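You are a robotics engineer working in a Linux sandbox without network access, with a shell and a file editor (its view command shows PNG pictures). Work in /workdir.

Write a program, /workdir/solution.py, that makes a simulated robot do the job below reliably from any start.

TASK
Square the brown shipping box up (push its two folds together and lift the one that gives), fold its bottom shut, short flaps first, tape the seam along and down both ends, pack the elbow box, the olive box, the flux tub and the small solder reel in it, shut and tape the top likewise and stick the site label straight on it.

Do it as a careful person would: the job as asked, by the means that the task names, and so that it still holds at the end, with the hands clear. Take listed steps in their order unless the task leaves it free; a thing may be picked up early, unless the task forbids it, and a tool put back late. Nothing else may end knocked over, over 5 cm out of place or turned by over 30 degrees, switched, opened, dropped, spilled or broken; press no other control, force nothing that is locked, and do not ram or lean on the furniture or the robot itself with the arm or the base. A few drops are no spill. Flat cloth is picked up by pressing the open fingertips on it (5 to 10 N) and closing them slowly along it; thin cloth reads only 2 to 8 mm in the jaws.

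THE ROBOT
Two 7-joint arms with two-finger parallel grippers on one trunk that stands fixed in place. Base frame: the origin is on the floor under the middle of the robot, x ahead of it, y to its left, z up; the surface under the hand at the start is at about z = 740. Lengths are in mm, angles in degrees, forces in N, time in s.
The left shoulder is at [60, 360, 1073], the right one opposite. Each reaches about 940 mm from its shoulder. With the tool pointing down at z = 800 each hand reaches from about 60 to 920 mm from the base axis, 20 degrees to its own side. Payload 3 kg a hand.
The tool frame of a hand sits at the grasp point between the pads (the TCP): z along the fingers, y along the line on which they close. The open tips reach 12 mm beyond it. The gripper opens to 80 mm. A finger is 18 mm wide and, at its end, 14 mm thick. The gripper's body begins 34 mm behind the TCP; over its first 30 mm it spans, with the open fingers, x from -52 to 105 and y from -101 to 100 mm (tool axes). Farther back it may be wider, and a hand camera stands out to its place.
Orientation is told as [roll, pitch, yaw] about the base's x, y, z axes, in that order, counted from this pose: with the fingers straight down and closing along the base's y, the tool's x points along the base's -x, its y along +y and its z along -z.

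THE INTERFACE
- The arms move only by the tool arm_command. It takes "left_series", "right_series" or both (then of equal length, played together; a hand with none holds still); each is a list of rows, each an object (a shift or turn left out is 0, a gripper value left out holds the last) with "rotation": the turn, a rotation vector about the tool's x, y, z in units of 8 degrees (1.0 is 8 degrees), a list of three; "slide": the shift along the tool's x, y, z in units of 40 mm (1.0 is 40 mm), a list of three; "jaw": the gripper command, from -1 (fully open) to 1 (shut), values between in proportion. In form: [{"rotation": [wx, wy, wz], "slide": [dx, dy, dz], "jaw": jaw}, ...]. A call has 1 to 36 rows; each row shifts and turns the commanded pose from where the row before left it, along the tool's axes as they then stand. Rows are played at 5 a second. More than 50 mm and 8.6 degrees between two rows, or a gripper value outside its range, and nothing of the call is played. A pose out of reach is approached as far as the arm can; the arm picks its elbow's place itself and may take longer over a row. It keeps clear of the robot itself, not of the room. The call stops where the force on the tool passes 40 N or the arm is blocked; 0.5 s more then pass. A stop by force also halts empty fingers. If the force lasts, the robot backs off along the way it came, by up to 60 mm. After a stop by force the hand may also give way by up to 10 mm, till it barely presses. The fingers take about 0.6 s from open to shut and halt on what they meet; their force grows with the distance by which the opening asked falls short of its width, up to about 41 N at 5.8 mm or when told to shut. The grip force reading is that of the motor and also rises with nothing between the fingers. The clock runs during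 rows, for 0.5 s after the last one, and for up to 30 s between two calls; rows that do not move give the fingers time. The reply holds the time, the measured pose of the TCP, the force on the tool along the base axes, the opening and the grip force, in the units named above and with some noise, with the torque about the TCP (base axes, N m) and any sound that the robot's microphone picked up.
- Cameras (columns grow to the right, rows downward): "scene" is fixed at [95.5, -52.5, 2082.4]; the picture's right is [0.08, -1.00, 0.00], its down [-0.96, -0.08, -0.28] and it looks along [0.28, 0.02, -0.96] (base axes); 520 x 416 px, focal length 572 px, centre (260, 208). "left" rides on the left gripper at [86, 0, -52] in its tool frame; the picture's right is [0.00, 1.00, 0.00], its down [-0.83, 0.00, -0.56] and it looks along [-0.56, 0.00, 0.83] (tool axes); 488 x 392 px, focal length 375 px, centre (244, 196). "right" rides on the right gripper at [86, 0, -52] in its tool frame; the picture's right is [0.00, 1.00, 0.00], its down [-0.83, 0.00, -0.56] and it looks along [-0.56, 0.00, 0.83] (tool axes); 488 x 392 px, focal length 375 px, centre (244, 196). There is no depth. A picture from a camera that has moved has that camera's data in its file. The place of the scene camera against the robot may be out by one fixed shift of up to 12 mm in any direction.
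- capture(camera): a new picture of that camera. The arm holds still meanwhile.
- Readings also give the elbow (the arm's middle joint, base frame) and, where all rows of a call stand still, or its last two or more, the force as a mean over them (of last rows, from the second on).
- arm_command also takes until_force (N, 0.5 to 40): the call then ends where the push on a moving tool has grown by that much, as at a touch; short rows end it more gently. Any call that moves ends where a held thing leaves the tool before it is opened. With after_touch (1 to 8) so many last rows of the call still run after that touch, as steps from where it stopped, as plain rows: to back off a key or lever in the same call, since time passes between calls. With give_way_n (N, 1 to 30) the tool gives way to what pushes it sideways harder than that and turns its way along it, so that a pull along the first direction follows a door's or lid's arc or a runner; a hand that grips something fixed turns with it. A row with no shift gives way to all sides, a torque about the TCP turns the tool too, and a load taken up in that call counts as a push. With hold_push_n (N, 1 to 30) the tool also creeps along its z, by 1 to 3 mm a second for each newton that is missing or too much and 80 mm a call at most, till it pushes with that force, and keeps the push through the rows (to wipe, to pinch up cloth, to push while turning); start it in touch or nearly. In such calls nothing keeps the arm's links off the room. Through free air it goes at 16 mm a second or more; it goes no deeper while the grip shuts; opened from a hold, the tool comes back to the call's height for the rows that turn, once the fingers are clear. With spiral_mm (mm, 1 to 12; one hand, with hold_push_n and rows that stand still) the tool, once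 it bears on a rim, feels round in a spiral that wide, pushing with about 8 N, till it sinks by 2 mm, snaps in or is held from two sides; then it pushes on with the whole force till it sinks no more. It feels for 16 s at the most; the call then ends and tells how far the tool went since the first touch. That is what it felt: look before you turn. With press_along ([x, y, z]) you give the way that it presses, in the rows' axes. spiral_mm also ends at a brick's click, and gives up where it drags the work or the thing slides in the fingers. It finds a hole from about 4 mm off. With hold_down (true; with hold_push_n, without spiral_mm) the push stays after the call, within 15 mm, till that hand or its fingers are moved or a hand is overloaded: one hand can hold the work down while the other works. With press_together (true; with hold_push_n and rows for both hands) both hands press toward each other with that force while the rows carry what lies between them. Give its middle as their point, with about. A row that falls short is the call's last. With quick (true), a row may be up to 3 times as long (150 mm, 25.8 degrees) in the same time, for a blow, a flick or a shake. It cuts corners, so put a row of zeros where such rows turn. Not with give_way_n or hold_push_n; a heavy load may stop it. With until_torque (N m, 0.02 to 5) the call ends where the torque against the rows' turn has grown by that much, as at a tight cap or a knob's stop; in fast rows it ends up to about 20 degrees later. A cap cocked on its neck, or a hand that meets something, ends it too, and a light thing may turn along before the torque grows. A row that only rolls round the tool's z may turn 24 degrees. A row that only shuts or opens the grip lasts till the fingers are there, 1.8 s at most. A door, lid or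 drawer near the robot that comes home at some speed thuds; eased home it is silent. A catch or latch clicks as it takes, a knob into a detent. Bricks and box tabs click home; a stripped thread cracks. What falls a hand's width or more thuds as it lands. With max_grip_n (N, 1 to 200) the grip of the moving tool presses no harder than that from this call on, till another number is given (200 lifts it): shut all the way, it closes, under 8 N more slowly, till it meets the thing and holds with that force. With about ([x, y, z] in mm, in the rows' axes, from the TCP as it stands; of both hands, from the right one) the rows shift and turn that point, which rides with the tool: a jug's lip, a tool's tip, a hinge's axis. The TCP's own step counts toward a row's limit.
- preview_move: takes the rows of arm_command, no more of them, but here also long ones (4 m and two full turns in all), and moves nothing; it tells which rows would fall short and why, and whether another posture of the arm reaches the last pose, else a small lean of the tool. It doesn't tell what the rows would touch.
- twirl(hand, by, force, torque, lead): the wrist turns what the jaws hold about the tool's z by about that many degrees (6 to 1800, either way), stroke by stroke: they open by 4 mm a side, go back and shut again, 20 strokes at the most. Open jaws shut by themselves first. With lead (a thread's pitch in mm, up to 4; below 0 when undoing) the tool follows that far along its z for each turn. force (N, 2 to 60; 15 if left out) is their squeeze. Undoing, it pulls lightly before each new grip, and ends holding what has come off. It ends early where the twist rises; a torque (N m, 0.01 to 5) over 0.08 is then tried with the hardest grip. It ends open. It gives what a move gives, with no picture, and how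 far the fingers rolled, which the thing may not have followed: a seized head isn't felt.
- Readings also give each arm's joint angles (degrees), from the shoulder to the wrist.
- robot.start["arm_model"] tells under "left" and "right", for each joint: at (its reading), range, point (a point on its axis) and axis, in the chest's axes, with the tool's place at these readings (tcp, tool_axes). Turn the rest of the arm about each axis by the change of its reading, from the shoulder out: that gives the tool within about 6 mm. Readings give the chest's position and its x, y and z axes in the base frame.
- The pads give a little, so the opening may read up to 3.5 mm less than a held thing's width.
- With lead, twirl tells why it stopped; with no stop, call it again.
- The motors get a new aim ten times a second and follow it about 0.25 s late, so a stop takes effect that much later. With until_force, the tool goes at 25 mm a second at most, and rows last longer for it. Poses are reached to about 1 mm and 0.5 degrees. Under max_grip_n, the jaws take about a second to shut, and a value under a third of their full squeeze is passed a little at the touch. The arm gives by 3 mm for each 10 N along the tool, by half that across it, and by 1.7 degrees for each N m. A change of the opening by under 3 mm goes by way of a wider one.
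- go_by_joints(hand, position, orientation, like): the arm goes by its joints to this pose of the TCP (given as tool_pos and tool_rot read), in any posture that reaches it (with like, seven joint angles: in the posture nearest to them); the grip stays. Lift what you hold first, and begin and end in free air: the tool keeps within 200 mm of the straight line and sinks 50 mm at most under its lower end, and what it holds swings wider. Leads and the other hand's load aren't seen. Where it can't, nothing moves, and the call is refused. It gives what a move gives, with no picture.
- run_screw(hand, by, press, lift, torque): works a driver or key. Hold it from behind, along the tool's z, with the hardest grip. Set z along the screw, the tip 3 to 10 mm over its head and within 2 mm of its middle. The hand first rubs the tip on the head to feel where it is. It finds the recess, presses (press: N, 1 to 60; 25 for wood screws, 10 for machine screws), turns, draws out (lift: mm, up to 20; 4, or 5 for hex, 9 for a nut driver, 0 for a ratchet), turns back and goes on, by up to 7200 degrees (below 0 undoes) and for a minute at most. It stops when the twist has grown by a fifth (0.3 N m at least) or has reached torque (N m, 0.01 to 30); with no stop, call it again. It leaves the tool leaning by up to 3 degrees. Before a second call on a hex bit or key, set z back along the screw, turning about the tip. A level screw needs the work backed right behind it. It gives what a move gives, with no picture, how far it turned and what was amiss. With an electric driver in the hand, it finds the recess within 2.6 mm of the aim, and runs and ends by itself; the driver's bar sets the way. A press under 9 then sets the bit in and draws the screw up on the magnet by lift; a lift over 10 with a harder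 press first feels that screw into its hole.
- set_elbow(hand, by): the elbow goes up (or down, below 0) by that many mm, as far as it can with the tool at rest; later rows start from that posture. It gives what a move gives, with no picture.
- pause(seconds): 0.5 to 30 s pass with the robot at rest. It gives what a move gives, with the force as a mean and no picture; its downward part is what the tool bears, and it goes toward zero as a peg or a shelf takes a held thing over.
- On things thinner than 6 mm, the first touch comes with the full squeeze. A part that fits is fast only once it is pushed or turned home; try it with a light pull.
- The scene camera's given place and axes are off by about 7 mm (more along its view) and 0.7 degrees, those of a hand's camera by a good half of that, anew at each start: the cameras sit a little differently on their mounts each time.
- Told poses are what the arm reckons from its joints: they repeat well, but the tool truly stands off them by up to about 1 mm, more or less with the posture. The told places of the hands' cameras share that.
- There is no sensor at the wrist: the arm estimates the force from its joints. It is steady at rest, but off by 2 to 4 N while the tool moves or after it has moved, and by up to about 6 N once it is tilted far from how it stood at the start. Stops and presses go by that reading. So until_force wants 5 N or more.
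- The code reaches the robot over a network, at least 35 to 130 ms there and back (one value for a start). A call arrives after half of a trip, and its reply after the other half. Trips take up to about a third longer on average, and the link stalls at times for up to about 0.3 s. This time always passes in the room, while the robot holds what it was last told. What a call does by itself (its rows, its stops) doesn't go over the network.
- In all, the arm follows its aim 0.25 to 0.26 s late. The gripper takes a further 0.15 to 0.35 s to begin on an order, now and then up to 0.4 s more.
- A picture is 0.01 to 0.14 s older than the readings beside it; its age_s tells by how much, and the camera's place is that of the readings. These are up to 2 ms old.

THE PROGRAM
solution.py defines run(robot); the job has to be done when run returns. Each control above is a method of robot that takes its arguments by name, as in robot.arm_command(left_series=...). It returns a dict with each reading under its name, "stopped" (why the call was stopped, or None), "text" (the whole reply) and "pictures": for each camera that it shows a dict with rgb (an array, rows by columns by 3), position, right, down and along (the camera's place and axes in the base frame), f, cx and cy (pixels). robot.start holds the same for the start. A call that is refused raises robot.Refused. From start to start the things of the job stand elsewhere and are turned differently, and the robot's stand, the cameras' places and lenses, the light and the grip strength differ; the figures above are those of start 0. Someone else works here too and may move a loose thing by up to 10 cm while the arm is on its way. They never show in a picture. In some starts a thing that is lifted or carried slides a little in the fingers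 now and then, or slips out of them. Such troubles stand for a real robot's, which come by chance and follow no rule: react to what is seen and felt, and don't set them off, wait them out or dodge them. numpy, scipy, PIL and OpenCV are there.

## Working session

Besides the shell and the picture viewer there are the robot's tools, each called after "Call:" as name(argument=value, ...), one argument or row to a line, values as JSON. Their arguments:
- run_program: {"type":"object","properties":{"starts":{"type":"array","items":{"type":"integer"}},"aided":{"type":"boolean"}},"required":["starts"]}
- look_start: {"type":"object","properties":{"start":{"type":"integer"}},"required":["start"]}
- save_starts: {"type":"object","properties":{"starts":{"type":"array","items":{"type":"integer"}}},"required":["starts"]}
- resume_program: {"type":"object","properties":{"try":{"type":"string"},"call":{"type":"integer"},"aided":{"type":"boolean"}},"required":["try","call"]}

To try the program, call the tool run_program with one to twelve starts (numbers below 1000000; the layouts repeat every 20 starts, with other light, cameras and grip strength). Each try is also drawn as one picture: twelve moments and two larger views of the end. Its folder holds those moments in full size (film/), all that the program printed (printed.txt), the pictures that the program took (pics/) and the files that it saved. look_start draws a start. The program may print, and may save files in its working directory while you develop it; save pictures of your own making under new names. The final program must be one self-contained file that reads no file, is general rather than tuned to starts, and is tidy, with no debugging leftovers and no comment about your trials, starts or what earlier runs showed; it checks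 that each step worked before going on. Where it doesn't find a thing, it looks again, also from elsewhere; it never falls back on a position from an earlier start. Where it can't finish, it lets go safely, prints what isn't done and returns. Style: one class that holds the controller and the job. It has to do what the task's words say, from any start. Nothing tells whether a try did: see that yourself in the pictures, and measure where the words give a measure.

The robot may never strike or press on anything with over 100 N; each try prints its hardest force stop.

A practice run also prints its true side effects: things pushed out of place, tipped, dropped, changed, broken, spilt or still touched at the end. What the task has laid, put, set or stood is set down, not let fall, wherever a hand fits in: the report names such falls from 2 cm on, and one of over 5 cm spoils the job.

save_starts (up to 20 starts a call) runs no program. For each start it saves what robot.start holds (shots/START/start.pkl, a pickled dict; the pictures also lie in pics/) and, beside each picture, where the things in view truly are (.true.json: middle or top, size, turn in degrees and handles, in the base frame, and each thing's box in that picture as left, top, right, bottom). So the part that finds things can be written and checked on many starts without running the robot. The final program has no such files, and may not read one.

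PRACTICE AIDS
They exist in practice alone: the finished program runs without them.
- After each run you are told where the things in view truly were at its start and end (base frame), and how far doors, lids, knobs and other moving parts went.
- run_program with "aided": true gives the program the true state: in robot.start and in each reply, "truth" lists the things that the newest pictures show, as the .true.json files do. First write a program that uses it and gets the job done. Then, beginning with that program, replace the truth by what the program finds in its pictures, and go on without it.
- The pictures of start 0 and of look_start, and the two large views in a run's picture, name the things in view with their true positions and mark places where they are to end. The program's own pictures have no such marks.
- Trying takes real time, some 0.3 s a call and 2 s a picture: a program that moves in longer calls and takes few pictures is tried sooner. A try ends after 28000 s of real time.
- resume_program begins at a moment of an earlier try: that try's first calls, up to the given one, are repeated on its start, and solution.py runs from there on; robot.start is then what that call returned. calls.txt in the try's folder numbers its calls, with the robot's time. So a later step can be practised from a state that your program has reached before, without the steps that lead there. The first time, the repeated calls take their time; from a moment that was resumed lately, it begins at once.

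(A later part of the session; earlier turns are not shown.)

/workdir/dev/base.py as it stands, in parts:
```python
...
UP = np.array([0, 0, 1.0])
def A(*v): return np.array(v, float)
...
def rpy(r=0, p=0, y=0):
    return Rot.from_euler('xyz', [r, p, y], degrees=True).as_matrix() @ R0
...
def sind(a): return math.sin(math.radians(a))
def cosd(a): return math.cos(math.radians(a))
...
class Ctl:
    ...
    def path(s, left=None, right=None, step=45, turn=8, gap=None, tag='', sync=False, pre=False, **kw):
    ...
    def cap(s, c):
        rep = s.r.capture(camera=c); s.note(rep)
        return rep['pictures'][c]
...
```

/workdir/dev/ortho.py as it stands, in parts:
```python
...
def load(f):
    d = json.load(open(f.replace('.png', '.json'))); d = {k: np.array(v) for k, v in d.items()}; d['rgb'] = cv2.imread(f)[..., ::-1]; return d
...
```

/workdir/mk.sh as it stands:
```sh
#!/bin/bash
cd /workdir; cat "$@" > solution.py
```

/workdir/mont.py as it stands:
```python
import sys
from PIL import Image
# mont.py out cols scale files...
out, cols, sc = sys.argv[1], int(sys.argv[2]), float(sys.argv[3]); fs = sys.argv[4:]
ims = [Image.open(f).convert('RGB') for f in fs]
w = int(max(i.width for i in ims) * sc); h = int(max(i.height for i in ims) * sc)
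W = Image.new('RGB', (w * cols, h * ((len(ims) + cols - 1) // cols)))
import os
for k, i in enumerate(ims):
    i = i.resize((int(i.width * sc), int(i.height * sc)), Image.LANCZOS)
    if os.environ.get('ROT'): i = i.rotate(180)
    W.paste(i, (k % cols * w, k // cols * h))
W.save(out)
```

View /workdir/v/a.png

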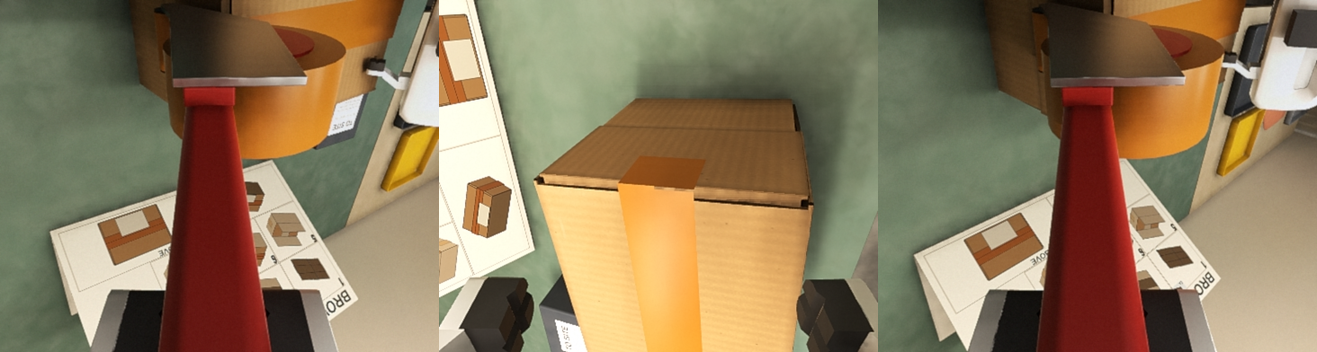

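```bash
cd /workdir
for r in 010 013 019 020 022; do echo "#### $r"; sed -n '/^def run/,$p' runs/${r}_start9/solution.py; done; cut -c1-170 runs/013_start9/printed.txt | tail -22
```

```text
#### 010
def run(robot):
    c = Ctl(robot)
    O = A(445, 35, 740); u = A(0, -1, 0); v = A(1, 0, 0)
    def hands(th, lift, sq, tl, tr):
        d = math.sqrt(240**2 + 170**2 + 2 * 240 * 170 * cosd(th))
        al = math.degrees(math.asin(170 * sind(th) / d))
        C = O + u * 240 + UP * (4 + lift)
        if lift == 0: al = 0
        L = C + 240 * (-u * cosd(al) + UP * sind(al)); R = C + 170 * (u * cosd(th - al) + UP * sind(th - al))
        RL = frame(u * sind(tl) - UP * cosd(tl), -u); RR = frame(-u * sind(tr) - UP * cosd(tr), u)
        out = 3 * sind(min(th, 90))
        return (L + u * (sq - out) - RL @ A(-9, 0, 9.5), RL), (R - u * (sq - out) - RR @ A(-9, 0, 3), RR)
    def go(seq, **kw):
        H = [hands(*s) for s in seq]
        c.path(left=[h[0] for h in H], right=[h[1] for h in H], **kw)
    l, r = hands(2, 0, -10, 0, -8)
    c.path(left=[(l[0] + UP * 150, l[1])], right=[(r[0] + UP * 150, r[1])], gap=50)
    go([(2, 0, -10, 0, -8)], step=25, tag='down')
    def rep(tag): c.state(('left', 'right', 'scene'), tag=f'{tag} {c.F("left")} {c.F("right")} {c.pose("left")[0]} {c.pose("right")[0]}')
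    go([(2, 0, 1.5, 0, -8)], step=5); rep('light')
    go([(2, 45, 1.5, 0, -8)], step=10); rep('lift')
    for sq in (3, 4):
        go([(2, 45, sq, 0, -8)]); rep(sq)
    def st(th, sq=4):
        k = np.clip((th - 20) / 60, 0, 1)
        return (th, 15 + 30 * max(0, 1 - th / 50), sq, 22 * k, -8 + 25 * k)
    a = 2
    for b in (12, 25, 45, 60, 75, 90, 80, 70, 60):
        go([st(t) for t in np.linspace(a, b, 6)[1:]]); rep(f'th{b}'); a = b
        if abs(c.F('left')[1]) < 3: break
#### 013
def run(robot):
    c = Ctl(robot)
    O = A(445, 35, 740); u = A(0, -1, 0); v = A(1, 0, 0)
    def alpha(th): return math.degrees(math.asin(170 * sind(th) / math.sqrt(240**2 + 170**2 + 2 * 240 * 170 * cosd(th))))
    def hands(th, al, uc, lift, sq, tl, tr, under=0):
        C = O + u * uc + UP * (4 + lift)
        f = -u * cosd(al) + UP * sind(al)
        L = C + (240 - under) * f; R = C + 170 * (u * cosd(th - al) + UP * sind(th - al))
        RL = frame(u * sind(tl) - UP * cosd(tl), -u); RR = frame(-u * sind(tr) - UP * cosd(tr), u)
        out = 3 * sind(min(th, 90))
        return (L + u * (sq - out) - RL @ A(-9, 0, 9.5), RL), (R - u * (sq - out) - RR @ A(-9, 0, 3), RR)
    def go(seq, **kw):
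        H = [hands(*s) for s in seq]
        c.path(left=[h[0] for h in H], right=[h[1] for h in H], **kw)
    def rep(tag): c.state(('left', 'right', 'scene'), tag=f'{tag} {c.F("left")} {c.F("right")} {c.pose("left")[0]}')
    def st(th, al=None):
        al = alpha(th) if al is None else al
        return (th, al, 240, 2, 1, max(22, th - al - 45), np.interp(th, [64, 100], [10, 0]))
    a = 64
    for b in (90, 120, 135, 150):
        go([st(t) for t in np.linspace(a, b, 6)[1:]]); rep(f'th{b}'); a = b
    al = alpha(150)
    for b, bl in ((135, 38), (120, 30), (105, 22), (92, 14)):
        go([st(t, l) for t, l in zip(np.linspace(a, b, 6)[1:], np.linspace(al, bl, 6)[1:])]); rep(f'th{b}'); a = b; al = bl
    pl, RL = c.pose('left'); pr, RR = c.pose('right')
    c.path(left=[(pl, RL)], right=[(pr + u * 60 + UP * 10, RR)], step=10); rep('r')
    c.path(left=[(pl - u * 15 + UP * 5, RL)], step=4); rep('l')
    c.path(left=[(pl - u * 45 + UP * 40, RL)], step=10); rep('l')
#### 019
def run(robot):
    c = Ctl(robot)
    v = A(cosd(2), sind(2), 0); u = np.cross(v, UP); C = A(439, -119, 923)
    def rep(tag): c.state(('scene', 'left', 'right'), tag=f'{tag} {c.F("left")} {c.F("right")}')
    def sh(ph, r, up=0):
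        out = []
        for sg in (1, -1):
            n = sg * u   # inward
            P = C - n * 120 + r * (n * sind(ph) + UP * cosd(ph)) + 3.5 * (-n * cosd(ph) + UP * sind(ph))
            off = np.interp(ph, [80, 100], [52, 42])
            out.append((P - n * off + UP * (12 + up), frame(-UP, -v)))
        return out
    def go(H, **kw): return c.path(left=[h[0] for h in H], right=[h[1] for h in H], **kw)
    go([sh(-12, 75, 50), sh(-12, 75)], gap=80)
    go([sh(0, 75), sh(15, 72), sh(30, 65), sh(45, 58), sh(60, 50), sh(75, 42), sh(90, 36)], step=15)
    for T in (10, 20, 30):
        go([sh(105, 34), sh(130, 34)], step=10); c.wait(T); rep(130)
        go([sh(90, 36, 40)], step=20); rep(f'off {T}')
    c.wait(30); rep('wait')
    go([sh(105, 34), sh(130, 34), sh(140, 34)], step=10); rep(140)
    go([sh(148, 34)], step=5); rep(148)
    go([sh(90, 36, 40)], step=20); rep('off')
    go([sh(90, 36, 130)]); rep('up')
#### 020
def run(robot):
    c = Ctl(robot)
    v = A(cosd(2), sind(2), 0); u = np.cross(v, UP); C = A(439, -119.5, 927)
    def rep(tag): c.state(('scene', 'left', 'right'), tag=f'{tag} {c.F("left")} {c.F("right")} {c.truth.get("box", {}).get("centre")} {c.truth.get("box", {}).get("yaw")}')
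    def sh(ph, r, up=0):
        out = []
        for sg in (1, -1):
            n = sg * u   # inward
            P = C - 4 * UP - n * 120 + r * (n * sind(ph) + UP * cosd(ph)) + 3.5 * (-n * cosd(ph) + UP * sind(ph))
            off = np.interp(ph, [80, 100], [52, 42])
            out.append((P - n * off + UP * (12 + up), frame(-UP, -v)))
        return out
    def lg(ph, r, up=0, t=20, d=45):
        out = []
        for sg in (1, -1):
            n = -sg * v   # inward for this hand's flap; left takes the far one
            P = C - n * 85 - sg * u * d + r * (n * sind(ph) + UP * cosd(ph)) + 3.5 * (-n * cosd(ph) + UP * sind(ph))
            R = frame(sg * u * sind(t) - UP * cosd(t), -sg * u)
            out.append((P - n * 12 - R @ A(9, 0, 12) + UP * up, R))
        return out
    def go(H, **kw): return c.path(left=[h[0] for h in H], right=[h[1] for h in H], **kw)
    for T, top in ((0, 0), (8, 143), (8, 149), (8, 155), (8, 160)):
        if T:
            go([sh(90, 36, 130)], gap=80)
            go([sh(90, 36, 20), sh(105, 34), sh(130, 34), sh(top, 34)], step=15); c.wait(T); rep(top)
            go([sh(130, 34), sh(90, 36, 10), sh(90, 36, 130)]); rep('rest')
        go([lg(-12, 72, 70, d=90), lg(-12, 72, 50), lg(-12, 72)], gap=0)
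        go([lg(0, 72)])
        r = go([lg(15, 70), lg(30, 68), lg(40, 66)], until_force=12); rep('push')
        if not r['stopped']: break
        go([lg(-12, 72), lg(-12, 72, 70, d=90)])
    else: return
    go([lg(45, 66), lg(60, 64)], step=15); rep(60)
    go([lg(75, 62), lg(88, 60)], step=15); rep(88)
    go([lg(92, 60)], step=15); rep(92)
    c.wait(10); rep('wait')
    go([lg(60, 64), lg(30, 68), lg(10, 72, 40, d=80)], step=20); rep('off')
#### 022
def run(robot):
    c = Ctl(robot)
    def gun(tag):
        c.cap('scene'); c.cap('right'); t = c.truth.get('red tape gun'); p, R = c.pose('right')
        ce = R.T @ (np.array(t['centre']) - p); hd = R.T @ (np.array(t['handles'][0]) - p)
        print(tag, 'gun in tool', ce, hd, 'om %.0f' % math.degrees(math.atan2((ce - hd)[2], -(ce - hd)[0])), 'F', c.F('right'), 'gap', c.last['right_finger_gap'], c.last['right_finger_force'], c.last['right_wrist_torque'])
    c.path(left=[hold(110)], right=[(A(420, -400, 1120), rpy(0, 0, 0))], gap=80)
    G = A(465, -489, 769); g = -130; gx = A(1, 0, 0)
    p = G + A(g, -17.5, 0); N = A(465 + 150, p[1], 740)
    c.move('right', p + UP * 100, gap=50); c.move('right', p, step=25, tag='down'); print(c.last['right_joint angles'])
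    c.grip('right', 0, max_grip_n=15); c.wait(1); gun('grip')
    arc = lambda e: (N + rot(A(0, 1, 0), e) @ (p - N), rpy())
    for a, b in ((0, 20), (20, 45), (45, 70)):
        c.path(right=[arc(e) for e in np.linspace(a, b, 6)[1:]]); gun(b)
    c.move('right', arc(82)[0] + UP * 40, step=15); gun('air')
    c.grip('right', 0, max_grip_n=6); c.wait(2); gun('light')
    c.grip('right', 0, max_grip_n=200); c.wait(1); gun('hard')
th90 [-1.5  1.1 -1.4] [ 0.8 -1.3 -0.7] [445.1   4.1 889.9] t 18.6 lw=90 rw=90 None None tilt 35
th120 [-4.1  2.4  0.3] [ 1.1 -2.3 -0.1] [445.8 -16.3 915.1] t 20.4 bw=59 lw=121 rw=121 None None tilt 44
th135 [-3.6  3.5 -0.6] [ 0.7 -4.5  0.4] [444.5 -18.9 916.2] t 22.1 bw=45 lw=135 rw=135 None None tilt 46
 l [448.3  -3.2 909.4] err [ 3.3 10.3  4.9] 10.2 F [-4.9  4.6  1.6] gap 50.0 stopped in row 4 (right hand): the force on the tool passed its limit 
 r [ 446.3 -202.1  918.8] err [  1.3 -37.2   7.7] 0.7 F [ 1.7 -2.9  0. ] gap 50.0 stopped in row 4 (right hand): the force on the tool passed its limit 
th150 [-4.9  4.6  1.6] [ 1.7 -2.9  0. ] [448.3  -3.2 909.4] t 23.6 bw=45 lw=135 rw=135 [400.0, -166.0, 887.0] -91.0 tilt 44
 l [448.9   4.4 901.2] err [3.9 5.3 8.7] 5.0 F [-2.1  1.7  0. ] gap 50.0 stopped in row 3 (right hand): the force on the tool passed its limit 
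 r [ 448.2 -194.3  917.7] err [ 3.2  1.  -0. ] 0.9 F [ 1.5 -0.9 -0.7] gap 50.0 stopped in row 3 (right hand): the force on the tool passed its limit 
th135 [-2.1  1.7  0. ] [ 1.5 -0.9 -0.7] [448.9   4.4 901.2] t 24.9 bw=45 lw=135 rw=135 [401.0, -159.0, 886.0] -90.0 tilt 42
th120 [-3.7 -0.8  1.8] [ 0.3 -0.1 -0.1] [444.2  16.5 867.4] t 26.6 bw=59 lw=121 rw=121 None None tilt 31
th105 [-2.5 -0.2 -0.8] [ 1.1 -0.6  0. ] [445.8  32.7 837.7] t 28.4 bw=74 lw=106 rw=106 None None tilt 22
th92 [-1.9 -0.6  2.2] [ 1.1 -0.2 -0.1] [444.7  42.9 807.1] t 30.1 bw=94 lw=86 rw=86 None None tilt 0
r [-2.   0.1  1.9] [2.1 0.9 0.2] [444.5  42.9 807. ] t 32.3 bw=96 lw=84 rw=84 None None tilt 0
l [-2.8 -1.6 -0.5] [1.6 0.2 0.9] [444.3  57.8 811.8] t 33.9 bw=96 lw=84 rw=84 None None tilt 0
l [-2.1 -0.8  2.6] [1.3 0.  1. ] [444.6  87.3 847.4] t 35.6 bw=96 lw=84 rw=84 None None tilt 0
```

```bash
cd /workdir
grep -h "bf=" runs/017_start9/printed.txt | cut -c1-200 | tail -12; grep -h "bf=" runs/020_start9/printed.txt | cut -c1-200 | tail -8; ls runs/002_start9/pics runs/003_start9/pics | head -60 | tr '\n' ' '
```

```text
30 [-1.1  2.1  2.7] [ 2.3 -3.6  7.1] [352.0, -119.0, 876.0] t 69.1 bw=92 lbf=30 lw=88 rbf=30 rw=88 None None tilt 90
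60 [0.3 0.9 5.8] [ 1.  -0.1  7.2] [352.0, -119.0, 876.0] t 70.7 bw=92 lbf=58 lw=88 rbf=57 rw=88 None None tilt 90
90 [ 0.6 -0.5  6. ] [0.2 3.2 6.4] [352.0, -120.0, 876.0] t 71.8 bw=91 fbf=1 lbf=84 lw=89 rbf=84 rw=89 [439.0, -117.0, 921.0] -89.0 tilt 90
120 [-1.8  1.5  7.4] [ 1.2 -1.3  7.5] [352.0, -120.0, 876.0] t 73.0 bw=91 fbf=1 lbf=114 lw=89 rbf=112 rw=89 [439.0, -118.0, 921.0] -89.0 tilt 90
130 [-0.5 -0.8  6. ] [0.8 1.4 8. ] [353.0, -120.0, 876.0] t 74.0 btf=1 bw=91 fbf=1 lbf=124 lw=89 rbf=122 rw=89 None None tilt 90
off [-0.6  0.1 -1.1] [1.8 0.5 0.5] [352.0, -120.0, 876.0] t 75.5 bw=92 fbf=1 lbf=64 lw=88 rbf=62 rw=88 None None tilt 90
wait [-0.2  1.6 -1.3] [ 0.8 -0.5  1.1] [352.0, -120.0, 876.0] t 81.3 bw=92 fbf=1 lbf=64 lw=88 rbf=62 rw=88 None None tilt 90
130 [-0.2 -1.   5.4] [1.7 2.6 5.5] [353.0, -122.0, 876.0] t 89.0 bw=91 fbf=1 lbf=127 lw=89 rbf=124 rw=89 None None tilt 90
off [-0.4  0.7 -2.2] [ 0.7 -0.1  0.8] [352.0, -122.0, 876.0] t 90.6 bw=91 fbf=1 lbf=75 lw=89 rbf=74 rw=89 [439.0, -119.0, 921.0] -88.0 tilt 90
up [ 0.8  1.7 -2.4] [ 1.3 -1.4  0.1] [352.0, -122.0, 876.0] t 91.7 bw=91 fbf=1 lbf=75 lw=89 rbf=74 rw=89 [439.0, -119.0, 921.0] -88.0 tilt 90
149 [-0.7 -2.4  4. ] [0.7 2.5 3.7] [352.0, -126.0, 876.0] -85.0 t 226.0 bbf=8 bw=91 fbf=9 lbf=142 lw=89 rbf=142 rw=89 None None tilt 90
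rest [-0.6  2.5 -0.9] [ 2.7 -0.4 -0.5] [351.0, -126.0, 876.0] -85.0 t 227.8 bbf=8 bw=91 fbf=9 lbf=84 lw=89 rbf=87 rw=89 [438.0, -118.0, 921.0] -85.0 tilt 90
push [-0.4  2.8  6.1] [-1.2 -1.4  8.6] [352.0, -127.0, 876.0] -85.0 t 235.0 bbf=37 btf=1 bw=90 fbf=38 lbf=86 lw=90 rbf=87 rw=90 [439.0, -119.0, 921.0] -85.0 tilt 90
60 [-1.2 -0.3  6.5] [0.6 0.  7.9] [352.0, -128.0, 876.0] -85.0 t 236.4 bbf=57 bw=90 fbf=58 lbf=88 lw=90 rbf=88 rw=90 None None tilt 90
88 [-5.4 -0.5  5.6] [ 4.3 -2.   6.6] [352.0, -128.0, 876.0] -85.0 t 237.8 bbf=85 bw=90 fbf=85 ftf=1 lbf=90 lw=90 rbf=89 [438.0, -119.0, 921.0] -85.0 tilt 90
92 [-7.6  0.9  4.4] [ 5.2 -0.5  6.6] [352.0, -128.0, 876.0] -85.0 t 238.7 bbf=89 bw=90 fbf=89 ftf=1 lbf=90 lw=90 [438.0, -119.0, 921.0] -85.0 tilt 90
wait [-6.2  0.9  4.2] [ 5.3 -0.6  5.7] [352.0, -128.0, 876.0] -85.0 t 249.5 bbf=89 bw=90 fbf=90 ftf=1 lbf=90 lw=90 [438.0, -119.0, 921.0] -85.0 tilt 90
off [-1.4  0.7 -0.8] [ 1.1  0.8 -0.6] [352.0, -128.0, 876.0] -84.0 t 252.0 bbf=52 bw=91 fbf=53 ftf=1 lbf=88 lw=89 rbf=88 rw=89 [438.0, -118.0, 921.0] -84.0 tilt 90
runs/002_start9/pics: 000_left.json 000_left.png 000_right.json 000_right.png 000_scene.json 000_scene.png 003_right.json 003_right.png  runs/003_start9/pics: 000_left.json 000_left.png 000_right.json 000_right.png 000_scene.json 000_scene.png 003_right.json 003_right.png 005_right.json 005_right.png 008_right.json 008_right.png 010_right.json 010_right.png 012_right.json 012_right.png 014_right.json 014_right.png 016_right.json 016_right.png 019_scene.json 019_scene.png 021_right.json 021_right.png 023_right.json 023_right.png 026_right.json 026_right.png 028_right.json 028_right.png 032_left.json 032_left.png 034_left.json 034_left.png 036_left.json 036_left.png 039_left.json 039_left.png 
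```

```bash
cd /workdir && cat > dev/e1.py <<'EOF'
import json
def run(robot):
    c = Ctl(robot)
    def cam(p, pitch=0, yaw=0):
        R = rpy(0, pitch, yaw); return p - R @ A(86, 0, -52), R
    c.path(left=[cam(A(330, 130, 1270), 15)], right=[cam(A(330, -440, 1270), 15)], gap=80)
    c.cap('left'); c.cap('right'); c.cap('scene')
    T = c.truth
    t = T.get('box inside'); a = t['yaw']; e = A(cosd(a), sind(a), 0); f = np.cross(UP, e); M = np.array(t['top']) + f * 45 + e * 85
    c.path(left=[cam(A(330, 330, 1270), 15)], right=[cam(A(M[0] - 150, M[1], 1250), 15)]); c.cap('right')
    g = T['red tape gun']; G = np.array(g['centre']); P = np.array(T['order tray']['centre'])
    c.path(left=[cam(A(P[0] - 70, P[1], 1110), 20)], right=[cam(A(G[0] - 90, G[1], 1130), 20)]); c.cap('left'); c.cap('right')
    L = np.array(T['site label']['centre'])
    c.path(left=[cam(A(L[0] - 140, L[1], 1060), 5)]); c.cap('left')
    json.dump(T, open('truth.json', 'w'))
EOF
./mk.sh dev/base.py dev/e1.py
```

```text
(no output)
```

Call:
run_program(
  starts=[0,1],
  aided=true,
)

```text
start 0: the program crashed; ended at 4 s after 6 calls; force stops 0; side effects: none; picture: runs/035_start0/film.png
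truly, at the start (base frame, mm): elbow box middle [354.0, 299.0, 764.0], turned 6.0 degrees; brown shipping box inside top [384.0, -153.0, 828.0], turned -73.0 degrees; olive box middle [461.0, 220.0, 760.0], turned 6.0 degrees; flux tub middle [454.0, 310.0, 764.0], turned 6.0 degrees; small solder reel middle [359.0, 209.0, 759.0], turned 6.0 degrees; site label middle [590.0, 61.0, 815.0], turned -108.0 degrees; brown shipping box front top flap middle [517.0, -112.0, 742.0], turned to 0.0 degrees (shut 90.0, open 0.0); brown shipping box left top flap middle [503.0, -80.0, 749.0], turned to 0.0 degrees (shut 90.0, open 0.0); brown shipping box back top flap middle [567.0, -275.0, 752.0], turned to 0.0 degrees (shut 90.0, open 0.0); brown shipping box left wall middle [417.0, -106.0, 749.0], turned to 2.0 degrees (shut 90.0, open 0.0); label feeder middle [615.0, 53.0, 777.0], turned -108.0 degrees; brown shipping box back wall middle [477.0, -302.0, 752.0], turned to 178.0 degrees (shut 90.0, open 0.0); order tray middle [404.0, 259.0, 746.0], turned 6.0 degrees; shipping box leaflet middle [854.0, -196.0, 873.0], turned -93.0 degrees; brown shipping box left bottom flap middle [331.0, -133.0, 749.0], turned to 0.0 degrees (shut 90.0, open 0.0); brown shipping box front bottom flap middle [337.0, -167.0, 742.0], turned to 0.0 degrees (shut 90.0, open 0.0)
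truly, at the end (base frame, mm): brown shipping box middle [427.0, -140.0, 742.0], turned -73.0 degrees; elbow box middle [354.0, 299.0, 764.0], turned 6.0 degrees; brown shipping box inside top [384.0, -153.0, 828.0], turned -73.0 degrees; olive box middle [461.0, 220.0, 760.0], turned 6.0 degrees; flux tub middle [454.0, 310.0, 764.0], turned 6.0 degrees; small solder reel middle [359.0, 209.0, 759.0], turned 6.0 degrees; site label middle [590.0, 61.0, 815.0], turned -108.0 degrees; brown shipping box left bottom flap middle [331.0, -133.0, 749.0], turned to 0.0 degrees (shut 90.0, open 0.0); brown shipping box back bottom flap middle [387.0, -330.0, 752.0], turned to 0.0 degrees (shut 90.0, open 0.0); brown shipping box front bottom flap middle [337.0, -167.0, 742.0], turned to 0.0 degrees (shut 90.0, open 0.0); brown shipping box left wall middle [417.0, -106.0, 749.0], turned to 2.0 degrees (shut 90.0, open 0.0); brown shipping box back wall middle [477.0, -302.0, 752.0], turned to 178.0 degrees (shut 90.0, open 0.0)
truly, parts that move: brown shipping box front top flap turns from 90 (shut) to 0 (open) degrees: 0 at the start, 0 to 0 on the way, 0 at the end; brown shipping box left top flap turns from 90 (shut) to 0 (open) degrees: 0 at the start, 0 to 0 on the way, 0 at the end; brown shipping box back top flap turns from 90 (shut) to 0 (open) degrees: 0 at the start, 0 to 0 on the way, 0 at the end; brown shipping box left wall turns from 90 (shut) to 0 (open) degrees: 2 at the start, 2 to 2 on the way, 2 at the end; brown shipping box back wall turns from 90 (shut) to 0 (open) degrees: 178 at the start, 178 to 178 on the way, 178 at the end; brown shipping box left bottom flap turns from 90 (shut) to 0 (open) degrees: 0 at the start, 0 to 0 on the way, 0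 at the end; brown shipping box front bottom flap turns from 90 (shut) to 0 (open) degrees: 0 at the start, 0 to 0 on the way, 0 at the end; brown shipping box back bottom flap turns from 90 (shut) to 0 (open) degrees: 0 at the start, 0 to 0 on the way, 0 at the end
Traceback (most recent call last):
  File "solution.py", line 98, in run
    g = T['red tape gun']; G = np.array(g['centre']); P = np.array(T['order tray']['centre'])
        ~^^^^^^^^^^^^^^^^
KeyError: 'red tape gun'

start 1: the program crashed; ended at 5 s after 6 calls; force stops 0; side effects: none; picture: runs/035_start1/film.png
truly, at the start (base frame, mm): elbow box middle [623.0, 253.0, 764.0], turned -83.0 degrees; brown shipping box inside top [527.0, -209.0, 828.0], turned -87.0 degrees; olive box middle [545.0, 146.0, 760.0], turned -83.0 degrees; flux tub middle [635.0, 154.0, 764.0], turned -83.0 degrees; small solder reel middle [533.0, 248.0, 759.0], turned -83.0 degrees; site label middle [762.0, 26.0, 815.0], turned -84.0 degrees; order tray middle [583.0, 203.0, 746.0], turned -83.0 degrees; brown shipping box back top flap middle [675.0, -370.0, 752.0], turned to 0.0 degrees (shut 90.0, open 0.0); brown shipping box back wall middle [581.0, -376.0, 752.0], turned to 178.0 degrees (shut 90.0, open 0.0); brown shipping box front top flap middle [665.0, -201.0, 742.0], turned to 0.0 degrees (shut 90.0, open 0.0); brown shipping box left top flap middle [659.0, -166.0, 749.0], turned to 0.0 degrees (shut 90.0, open 0.0); brown shipping box left wall middle [569.0, -171.0, 749.0], turned to 2.0 degrees (shut 90.0, open 0.0); brown shipping box back bottom flap middle [487.0, -381.0, 752.0], turned to 0.0 degrees (shut 90.0, open 0.0); brown shipping box front bottom flap middle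 [477.0, -212.0, 742.0], turned to 0.0 degrees (shut 90.0, open 0.0); brown shipping box left bottom flap middle [479.0, -176.0, 749.0], turned to 0.0 degrees (shut 90.0, open 0.0); shipping box leaflet middle [945.0, -343.0, 873.0], turned -89.0 degrees
truly, at the end (base frame, mm): brown shipping box middle [571.0, -206.0, 742.0], turned -87.0 degrees; elbow box middle [623.0, 253.0, 764.0], turned -83.0 degrees; brown shipping box inside top [527.0, -209.0, 828.0], turned -87.0 degrees; olive box middle [545.0, 146.0, 760.0], turned -83.0 degrees; flux tub middle [635.0, 154.0, 764.0], turned -83.0 degrees; small solder reel middle [533.0, 248.0, 759.0], turned -83.0 degrees; site label middle [762.0, 26.0, 815.0], turned -84.0 degrees; brown shipping box back bottom flap middle [487.0, -381.0, 752.0], turned to 0.0 degrees (shut 90.0, open 0.0); brown shipping box back wall middle [581.0, -376.0, 752.0], turned to 178.0 degrees (shut 90.0, open 0.0); brown shipping box front bottom flap middle [477.0, -212.0, 742.0], turned to 0.0 degrees (shut 90.0, open 0.0); brown shipping box left bottom flap middle [479.0, -176.0, 749.0], turned to 0.0 degrees (shut 90.0, open 0.0)
truly, parts that move: brown shipping box back top flap turns from 90 (shut) to 0 (open) degrees: 0 at the start, 0 to 0 on the way, 0 at the end; brown shipping box back wall turns from 90 (shut) to 0 (open) degrees: 178 at the start, 178 to 178 on the way, 178 at the end; brown shipping box front top flap turns from 90 (shut) to 0 (open) degrees: 0 at the start, 0 to 0 on the way, 0 at the end; brown shipping box left top flap turns from 90 (shut) to 0 (open) degrees: 0 at the start, 0 to 0 on the way, 0 at the end; brown shipping box left wall turns from 90 (shut) to 0 (open) degrees: 2 at the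 start, 2 to 2 on the way, 2 at the end; brown shipping box back bottom flap turns from 90 (shut) to 0 (open) degrees: 0 at the start, 0 to 0 on the way, 0 at the end; brown shipping box front bottom flap turns from 90 (shut) to 0 (open) degrees: 0 at the start, 0 to 0 on the way, 0 at the end; brown shipping box left bottom flap turns from 90 (shut) to 0 (open) degrees: 0 at the start, 0 to 0 on the way, 0 at the end
Traceback (most recent call last):
  File "solution.py", line 98, in run
    g = T['red tape gun']; G = np.array(g['centre']); P = np.array(T['order tray']['centre'])
        ~^^^^^^^^^^^^^^^^
KeyError: 'red tape gun'
```

```bash
cd /workdir && ls runs/035_start0/pics; python3 mont.py v/a.png 4 0.8 runs/035_start0/pics/00[2-6]*.png runs/035_start1/pics/00[2-6]*.png
```

```text
000_left.json
000_left.png
000_right.json
000_right.png
000_scene.json
000_scene.png
002_left.json
002_left.png
003_right.json
003_right.png
004_scene.json
004_scene.png
006_right.json
006_right.png
```

View /workdir/v/a.png

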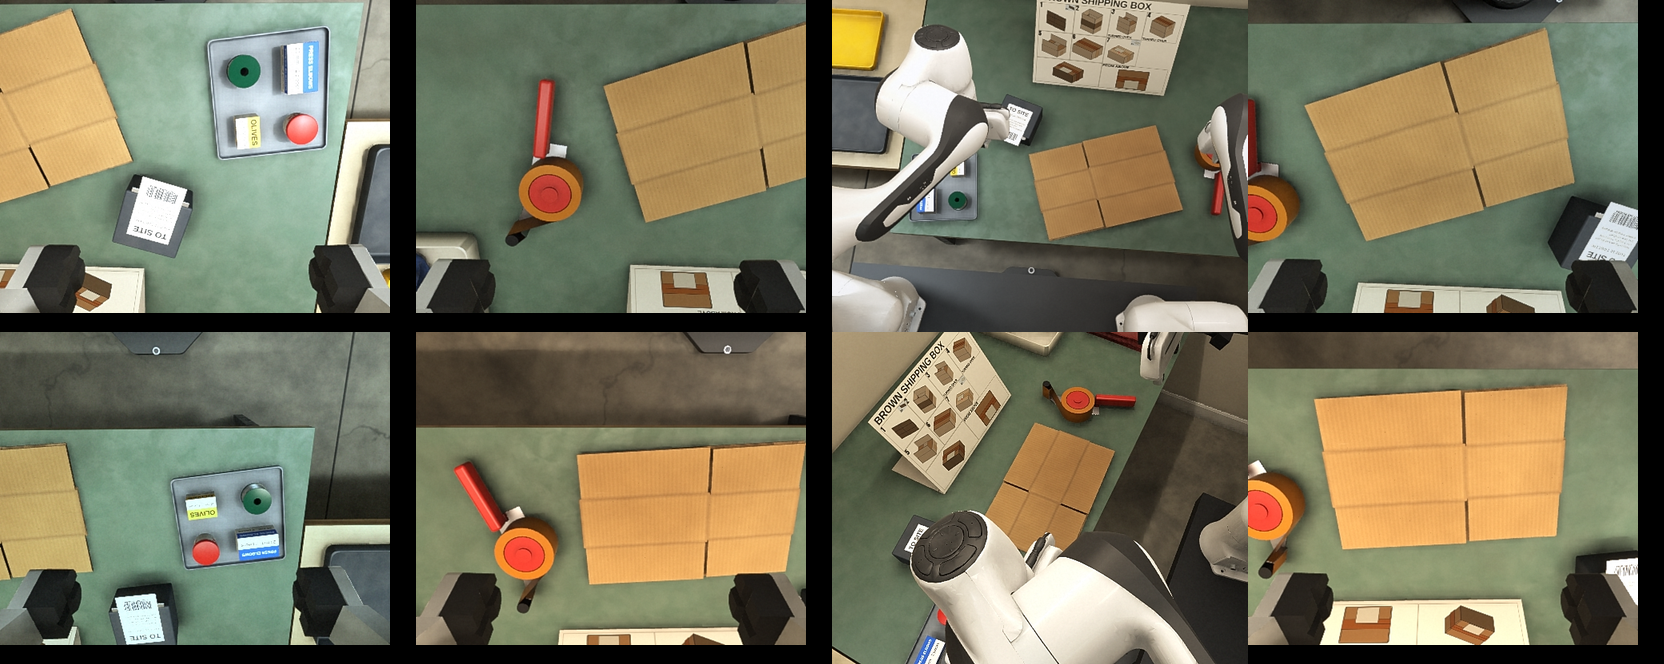

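```bash
cd /workdir && cat > dev/col.py <<'EOF'
import sys,json,pickle; sys.path.insert(0,'/workdir/dev')
from base import *
np.set_printoptions(precision=2)
def proj(pic,P):
    d=np.array(P,float)-pic['position']; z=d@pic['along']
    return np.array([pic['cx']+pic['f']*(d@pic['right'])/z, pic['cy']+pic['f']*(d@pic['down'])/z])
rows={}
for i in range(20):
    st=pickle.load(open(f'shots/{i}/start.pkl','rb')); th={}
    for c in ['scene','left','right']:
        for t in json.load(open(f'shots/{i}/pics/000_{c}.true.json'))['things']: th[t['name']]=t
    for c in ('left','right','scene'):
        pic=st['pictures'][c]; im=cv2.GaussianBlur(pic['rgb'],(0,0),1.2).astype(float)+4
        L=np.dstack([np.log(im[...,0]/im[...,1]),np.log(im[...,2]/im[...,1]),im.max(2)])
        g=(L[...,0]<-0.08)&(L[...,0]>-0.5)&(L[...,1]<0.03)&(L[...,1]>-0.45)&(L[...,2]>60)
        if g.mean()<0.1: continue
        t=np.median(L[g],0); rows.setdefault('table',[]).append(t)
        for n,v in th.items():
            if n in ('brown shipping box left wall','brown shipping box back wall','flux tub','small solder reel','order tray','site label'):
                P=np.array(v['centre']); 
                if 'foot_top_z' in v: P[2]=v['foot_top_z'][1]
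                if 'reel' in n: P[1]+=15
                u=proj(pic,P)
                if 3<u[0]<im.shape[1]-3 and 3<u[1]<im.shape[0]*0.74 and c!='scene':
                    x=L[int(u[1]),int(u[0])]; rows.setdefault(n[-9:],[]).append(np.r_[x[:2]-t[:2],x[2]/t[2]])
for k,v in rows.items(): print(k,len(v),np.percentile(v,[0,10,50,90,100],axis=0).T.round(2).tolist())
EOF
python3 dev/col.py; python3 - <<'EOF'
import cv2
a=cv2.imread('/workdir/runs/035_start0/pics/002_left.png'); b=cv2.imread('/workdir/runs/035_start1/pics/002_left.png')
import numpy as np
f=lambda im,x,y,w,h:cv2.resize(im[y:y+h,x:x+w],None,fx=3,fy=3,interpolation=cv2.INTER_CUBIC)
cv2.imwrite('/workdir/v/a.png',np.hstack([f(a,250,25,180,180),f(b,200,150,180,180),f(a,110,170,160,180)]))
EOF
```

```text
table 51 [[-0.25, -0.15, -0.11, -0.09, -0.09], [-0.27, -0.26, -0.21, -0.15, -0.08], [88.0, 101.0, 128.0, 155.0, 184.0]]
ite label 11 [[0.11, 0.12, 0.13, 0.14, 0.17], [0.15, 0.16, 0.17, 0.22, 0.23], [1.59, 1.61, 1.71, 1.96, 2.04]]
flux tub 5 [[0.86, 0.87, 1.2, 1.47, 1.52], [-0.06, -0.04, 0.03, 0.07, 0.07], [1.59, 1.6, 1.72, 1.76, 1.78]]
lder reel 3 [[-1.18, -1.17, -1.14, -0.9, -0.84], [-0.2, -0.2, -0.2, -0.19, -0.18], [0.61, 0.61, 0.62, 0.68, 0.7]]
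rder tray 3 [[0.11, 0.12, 0.12, 0.12, 0.12], [0.18, 0.18, 0.2, 0.2, 0.2], [1.2, 1.21, 1.24, 1.4, 1.43]]
left wall 3 [[0.32, 0.33, 0.37, 0.4, 0.4], [-0.28, -0.28, -0.27, -0.26, -0.26], [1.5, 1.52, 1.6, 1.6, 1.61]]
back wall 2 [[0.39, 0.39, 0.41, 0.43, 0.43], [-0.31, -0.31, -0.3, -0.28, -0.28], [1.39, 1.42, 1.51, 1.61, 1.64]]
```

View /workdir/v/a.png

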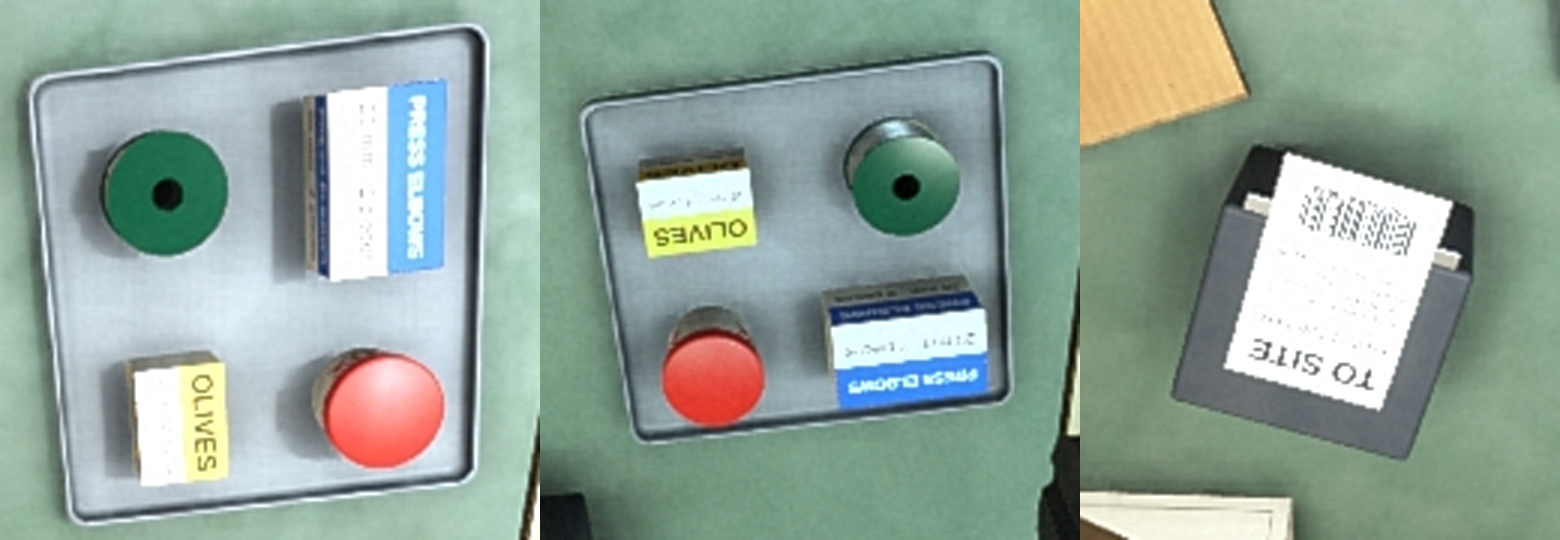

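```bash
cd /workdir && python3 - <<'EOF'
import cv2,json,numpy as np
rows=[]
for i in (0,1,2,3,4,5):
    r=[]
    for c in ('left','right'):
        im=cv2.imread(f'shots/{i}/pics/000_{c}.png'); j=json.load(open(f'shots/{i}/pics/000_{c}.json'))
        print(i,c,im.shape,{k:j[k] for k in j if k in('f','cx','cy')},end=' | ')
        h,w=im.shape[:2]; r.append(cv2.resize(im[int(h*.7):],(488,118)))
    rows.append(np.hstack(r))
im=cv2.imread('runs/035_start0/pics/003_right.png')
big=cv2.resize(np.hstack([im[300:,:122],im[300:,-122:]]),None,fx=4,fy=4,interpolation=cv2.INTER_CUBIC)
cv2.imwrite('v/a.png',np.vstack(rows+[big]))
EOF
```

```text
0 left (392, 488, 3) {'f': 375.2, 'cx': 244.0, 'cy': 196.0} | 0 right (392, 488, 3) {'f': 375.2, 'cx': 244.0, 'cy': 196.0} | 1 left (392, 488, 3) {'f': 375.2, 'cx': 244.0, 'cy': 196.0} | 1 right (392, 488, 3) {'f': 375.2, 'cx': 244.0, 'cy': 196.0} | 2 left (392, 488, 3) {'f': 375.2, 'cx': 244.0, 'cy': 196.0} | 2 right (392, 488, 3) {'f': 375.2, 'cx': 244.0, 'cy': 196.0} | 3 left (392, 488, 3) {'f': 375.2, 'cx': 244.0, 'cy': 196.0} | 3 right (392, 488, 3) {'f': 375.2, 'cx': 244.0, 'cy': 196.0} | 4 left (392, 488, 3) {'f': 375.2, 'cx': 244.0, 'cy': 196.0} | 4 right (392, 488, 3) {'f': 375.2, 'cx': 244.0, 'cy': 196.0} | 5 left (392, 488, 3) {'f': 375.2, 'cx': 244.0, 'cy': 196.0} | 5 right (392, 488, 3) {'f': 375.2, 'cx': 244.0, 'cy': 196.0} | 
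```

View /workdir/v/a.png

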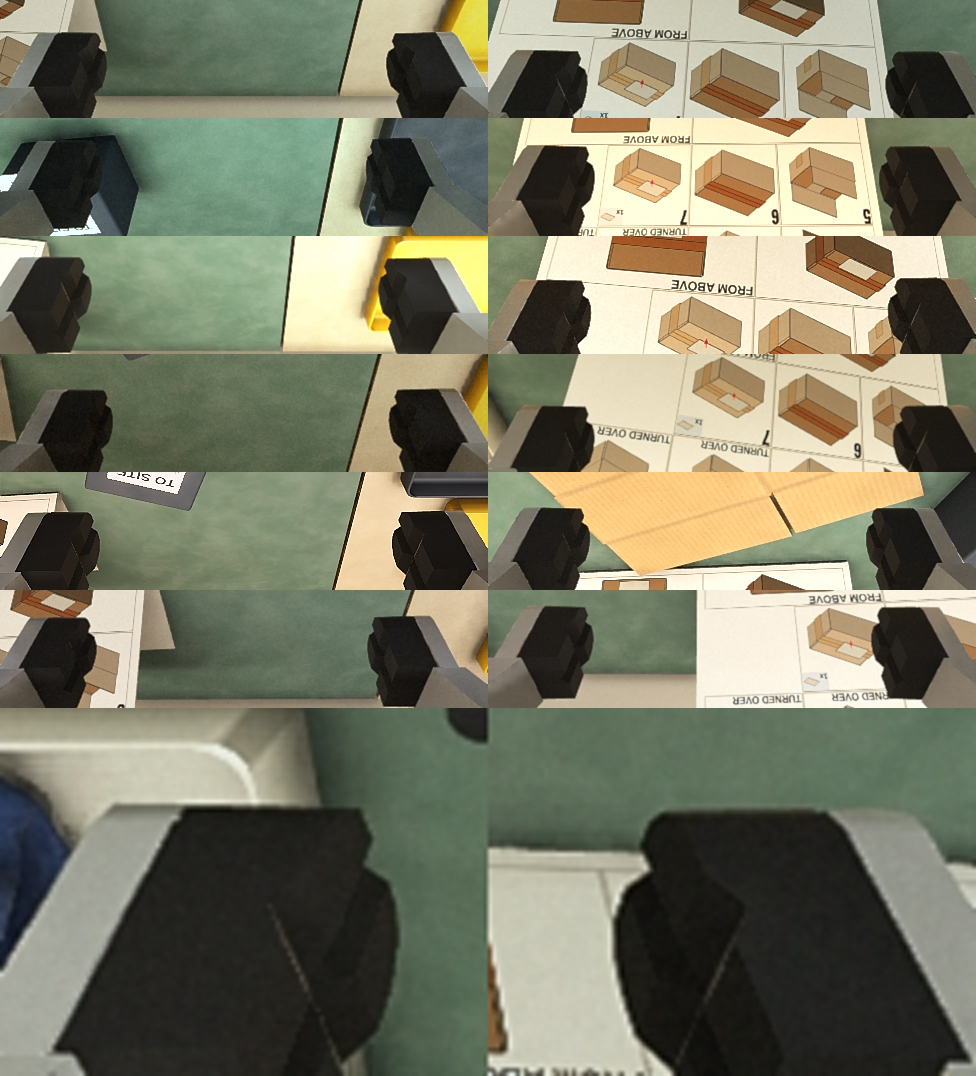

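```bash
cd /workdir && cat > dev/col2.py <<'EOF'
import cv2,numpy as np,glob
np.set_printoptions(precision=2,suppress=True)
def st(f):
    im=cv2.GaussianBlur(cv2.imread(f)[...,::-1],(0,0),1.2).astype(float)+4
    L=np.dstack([np.log(im[...,0]/im[...,1]),np.log(im[...,2]/im[...,1]),im.max(2)])
    g=(L[...,0]<-0.03)&(L[...,0]>-0.6)&(L[...,1]<0.0)&(L[...,1]>-0.5)&(L[...,2]>50)
    b=(L[...,0]>0.1)&(L[...,0]<0.6)&(L[...,1]<-0.3)&(L[...,1]>-1)&(L[...,2]>50)
    return f[-22:],np.median(L[g],0) if g.any() else 0,round(g.mean(),2),np.median(L[b],0) if b.any() else 0,round(b.mean(),2)
for f in sorted(glob.glob('runs/035_start*/pics/*[t].png'))+sorted(glob.glob('runs/034_start9/pics/*left.png'))[-3:]+sorted(glob.glob('runs/020_start9/pics/*left.png'))[-3:]: print(*st(f))
out=[]
for i in range(20):
  for c in('left','right'):
    im=cv2.GaussianBlur(cv2.imread(f'shots/{i}/pics/000_{c}.png'),(0,0),0.8).max(2)
    r=[]
    for half in (im[:,:160],im[:,::-1][:,:160]):
        sub=half[280:]; t=1.0*np.median(half[345:365,55:75])+18
        n,lab=cv2.connectedComponents((sub<t).astype(np.uint8)); m=lab==lab[75,65]
        ys,xs=np.nonzero(m); r+=[xs.max(),ys.min()+280]
    out.append(r)
o=np.array(out); ok=(o[:,0]<130)&(o[:,2]<130)&(abs(o[:,1]-o[:,3])<6)&(o[:,1]>283)
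print(ok.sum(),o[ok].mean(0),o[ok].std(0),(o[ok,0]+o[ok,2]).std(),(o[ok,1]-o[ok,3]).std())
EOF
python3 dev/col2.py
```

```text
art0/pics/000_left.png [ -0.19  -0.16 142.  ] 0.56 [ 0.23 -0.42 89.  ] 0.01
rt0/pics/000_right.png [ -0.18  -0.19 112.  ] 0.38 [  0.25  -0.49 162.  ] 0.24
art0/pics/002_left.png [ -0.18  -0.14 174.  ] 0.51 [  0.2   -0.44 228.  ] 0.15
rt0/pics/003_right.png [ -0.17  -0.2  115.  ] 0.59 [  0.22  -0.48 180.  ] 0.25
rt0/pics/006_right.png [ -0.17  -0.19 122.  ] 0.46 [  0.22  -0.47 187.  ] 0.31
art1/pics/000_left.png [ -0.25  -0.15 158.  ] 0.6 [ 0.16 -0.43 78.  ] 0.01
rt1/pics/000_right.png [ -0.06  -0.29 141.  ] 0.33 [  0.32  -0.56 225.  ] 0.36
art1/pics/002_left.png [ -0.1   -0.13 136.  ] 0.66 [  0.13  -0.46 198.  ] 0.08
rt1/pics/003_right.png [ -0.06  -0.29 142.  ] 0.28 [  0.31  -0.56 225.  ] 0.26
rt1/pics/006_right.png [ -0.06  -0.27 150.  ] 0.35 [  0.31  -0.56 243.  ] 0.33
art9/pics/327_left.png 0 0.0 [  0.33  -0.51 115.  ] 0.79
art9/pics/330_left.png 0 0.0 [  0.33  -0.51 114.  ] 0.79
art9/pics/334_left.png [ -0.07  -0.23 150.  ] 0.39 [  0.28  -0.52 235.  ] 0.4
art9/pics/223_left.png [ -0.09  -0.24 182.  ] 0.01 [  0.37  -0.55 113.  ] 0.88
art9/pics/227_left.png [ -0.08  -0.24 173.  ] 0.01 [  0.37  -0.55 108.  ] 0.87
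art9/pics/231_left.png [ -0.08  -0.24 178.  ] 0.24 [  0.29  -0.52 228.  ] 0.34
35 [ 95.17 314.66  96.71 315.09] [ 9.83 10.77 10.15 10.85] 15.19919439325919 1.7449635982402825
```

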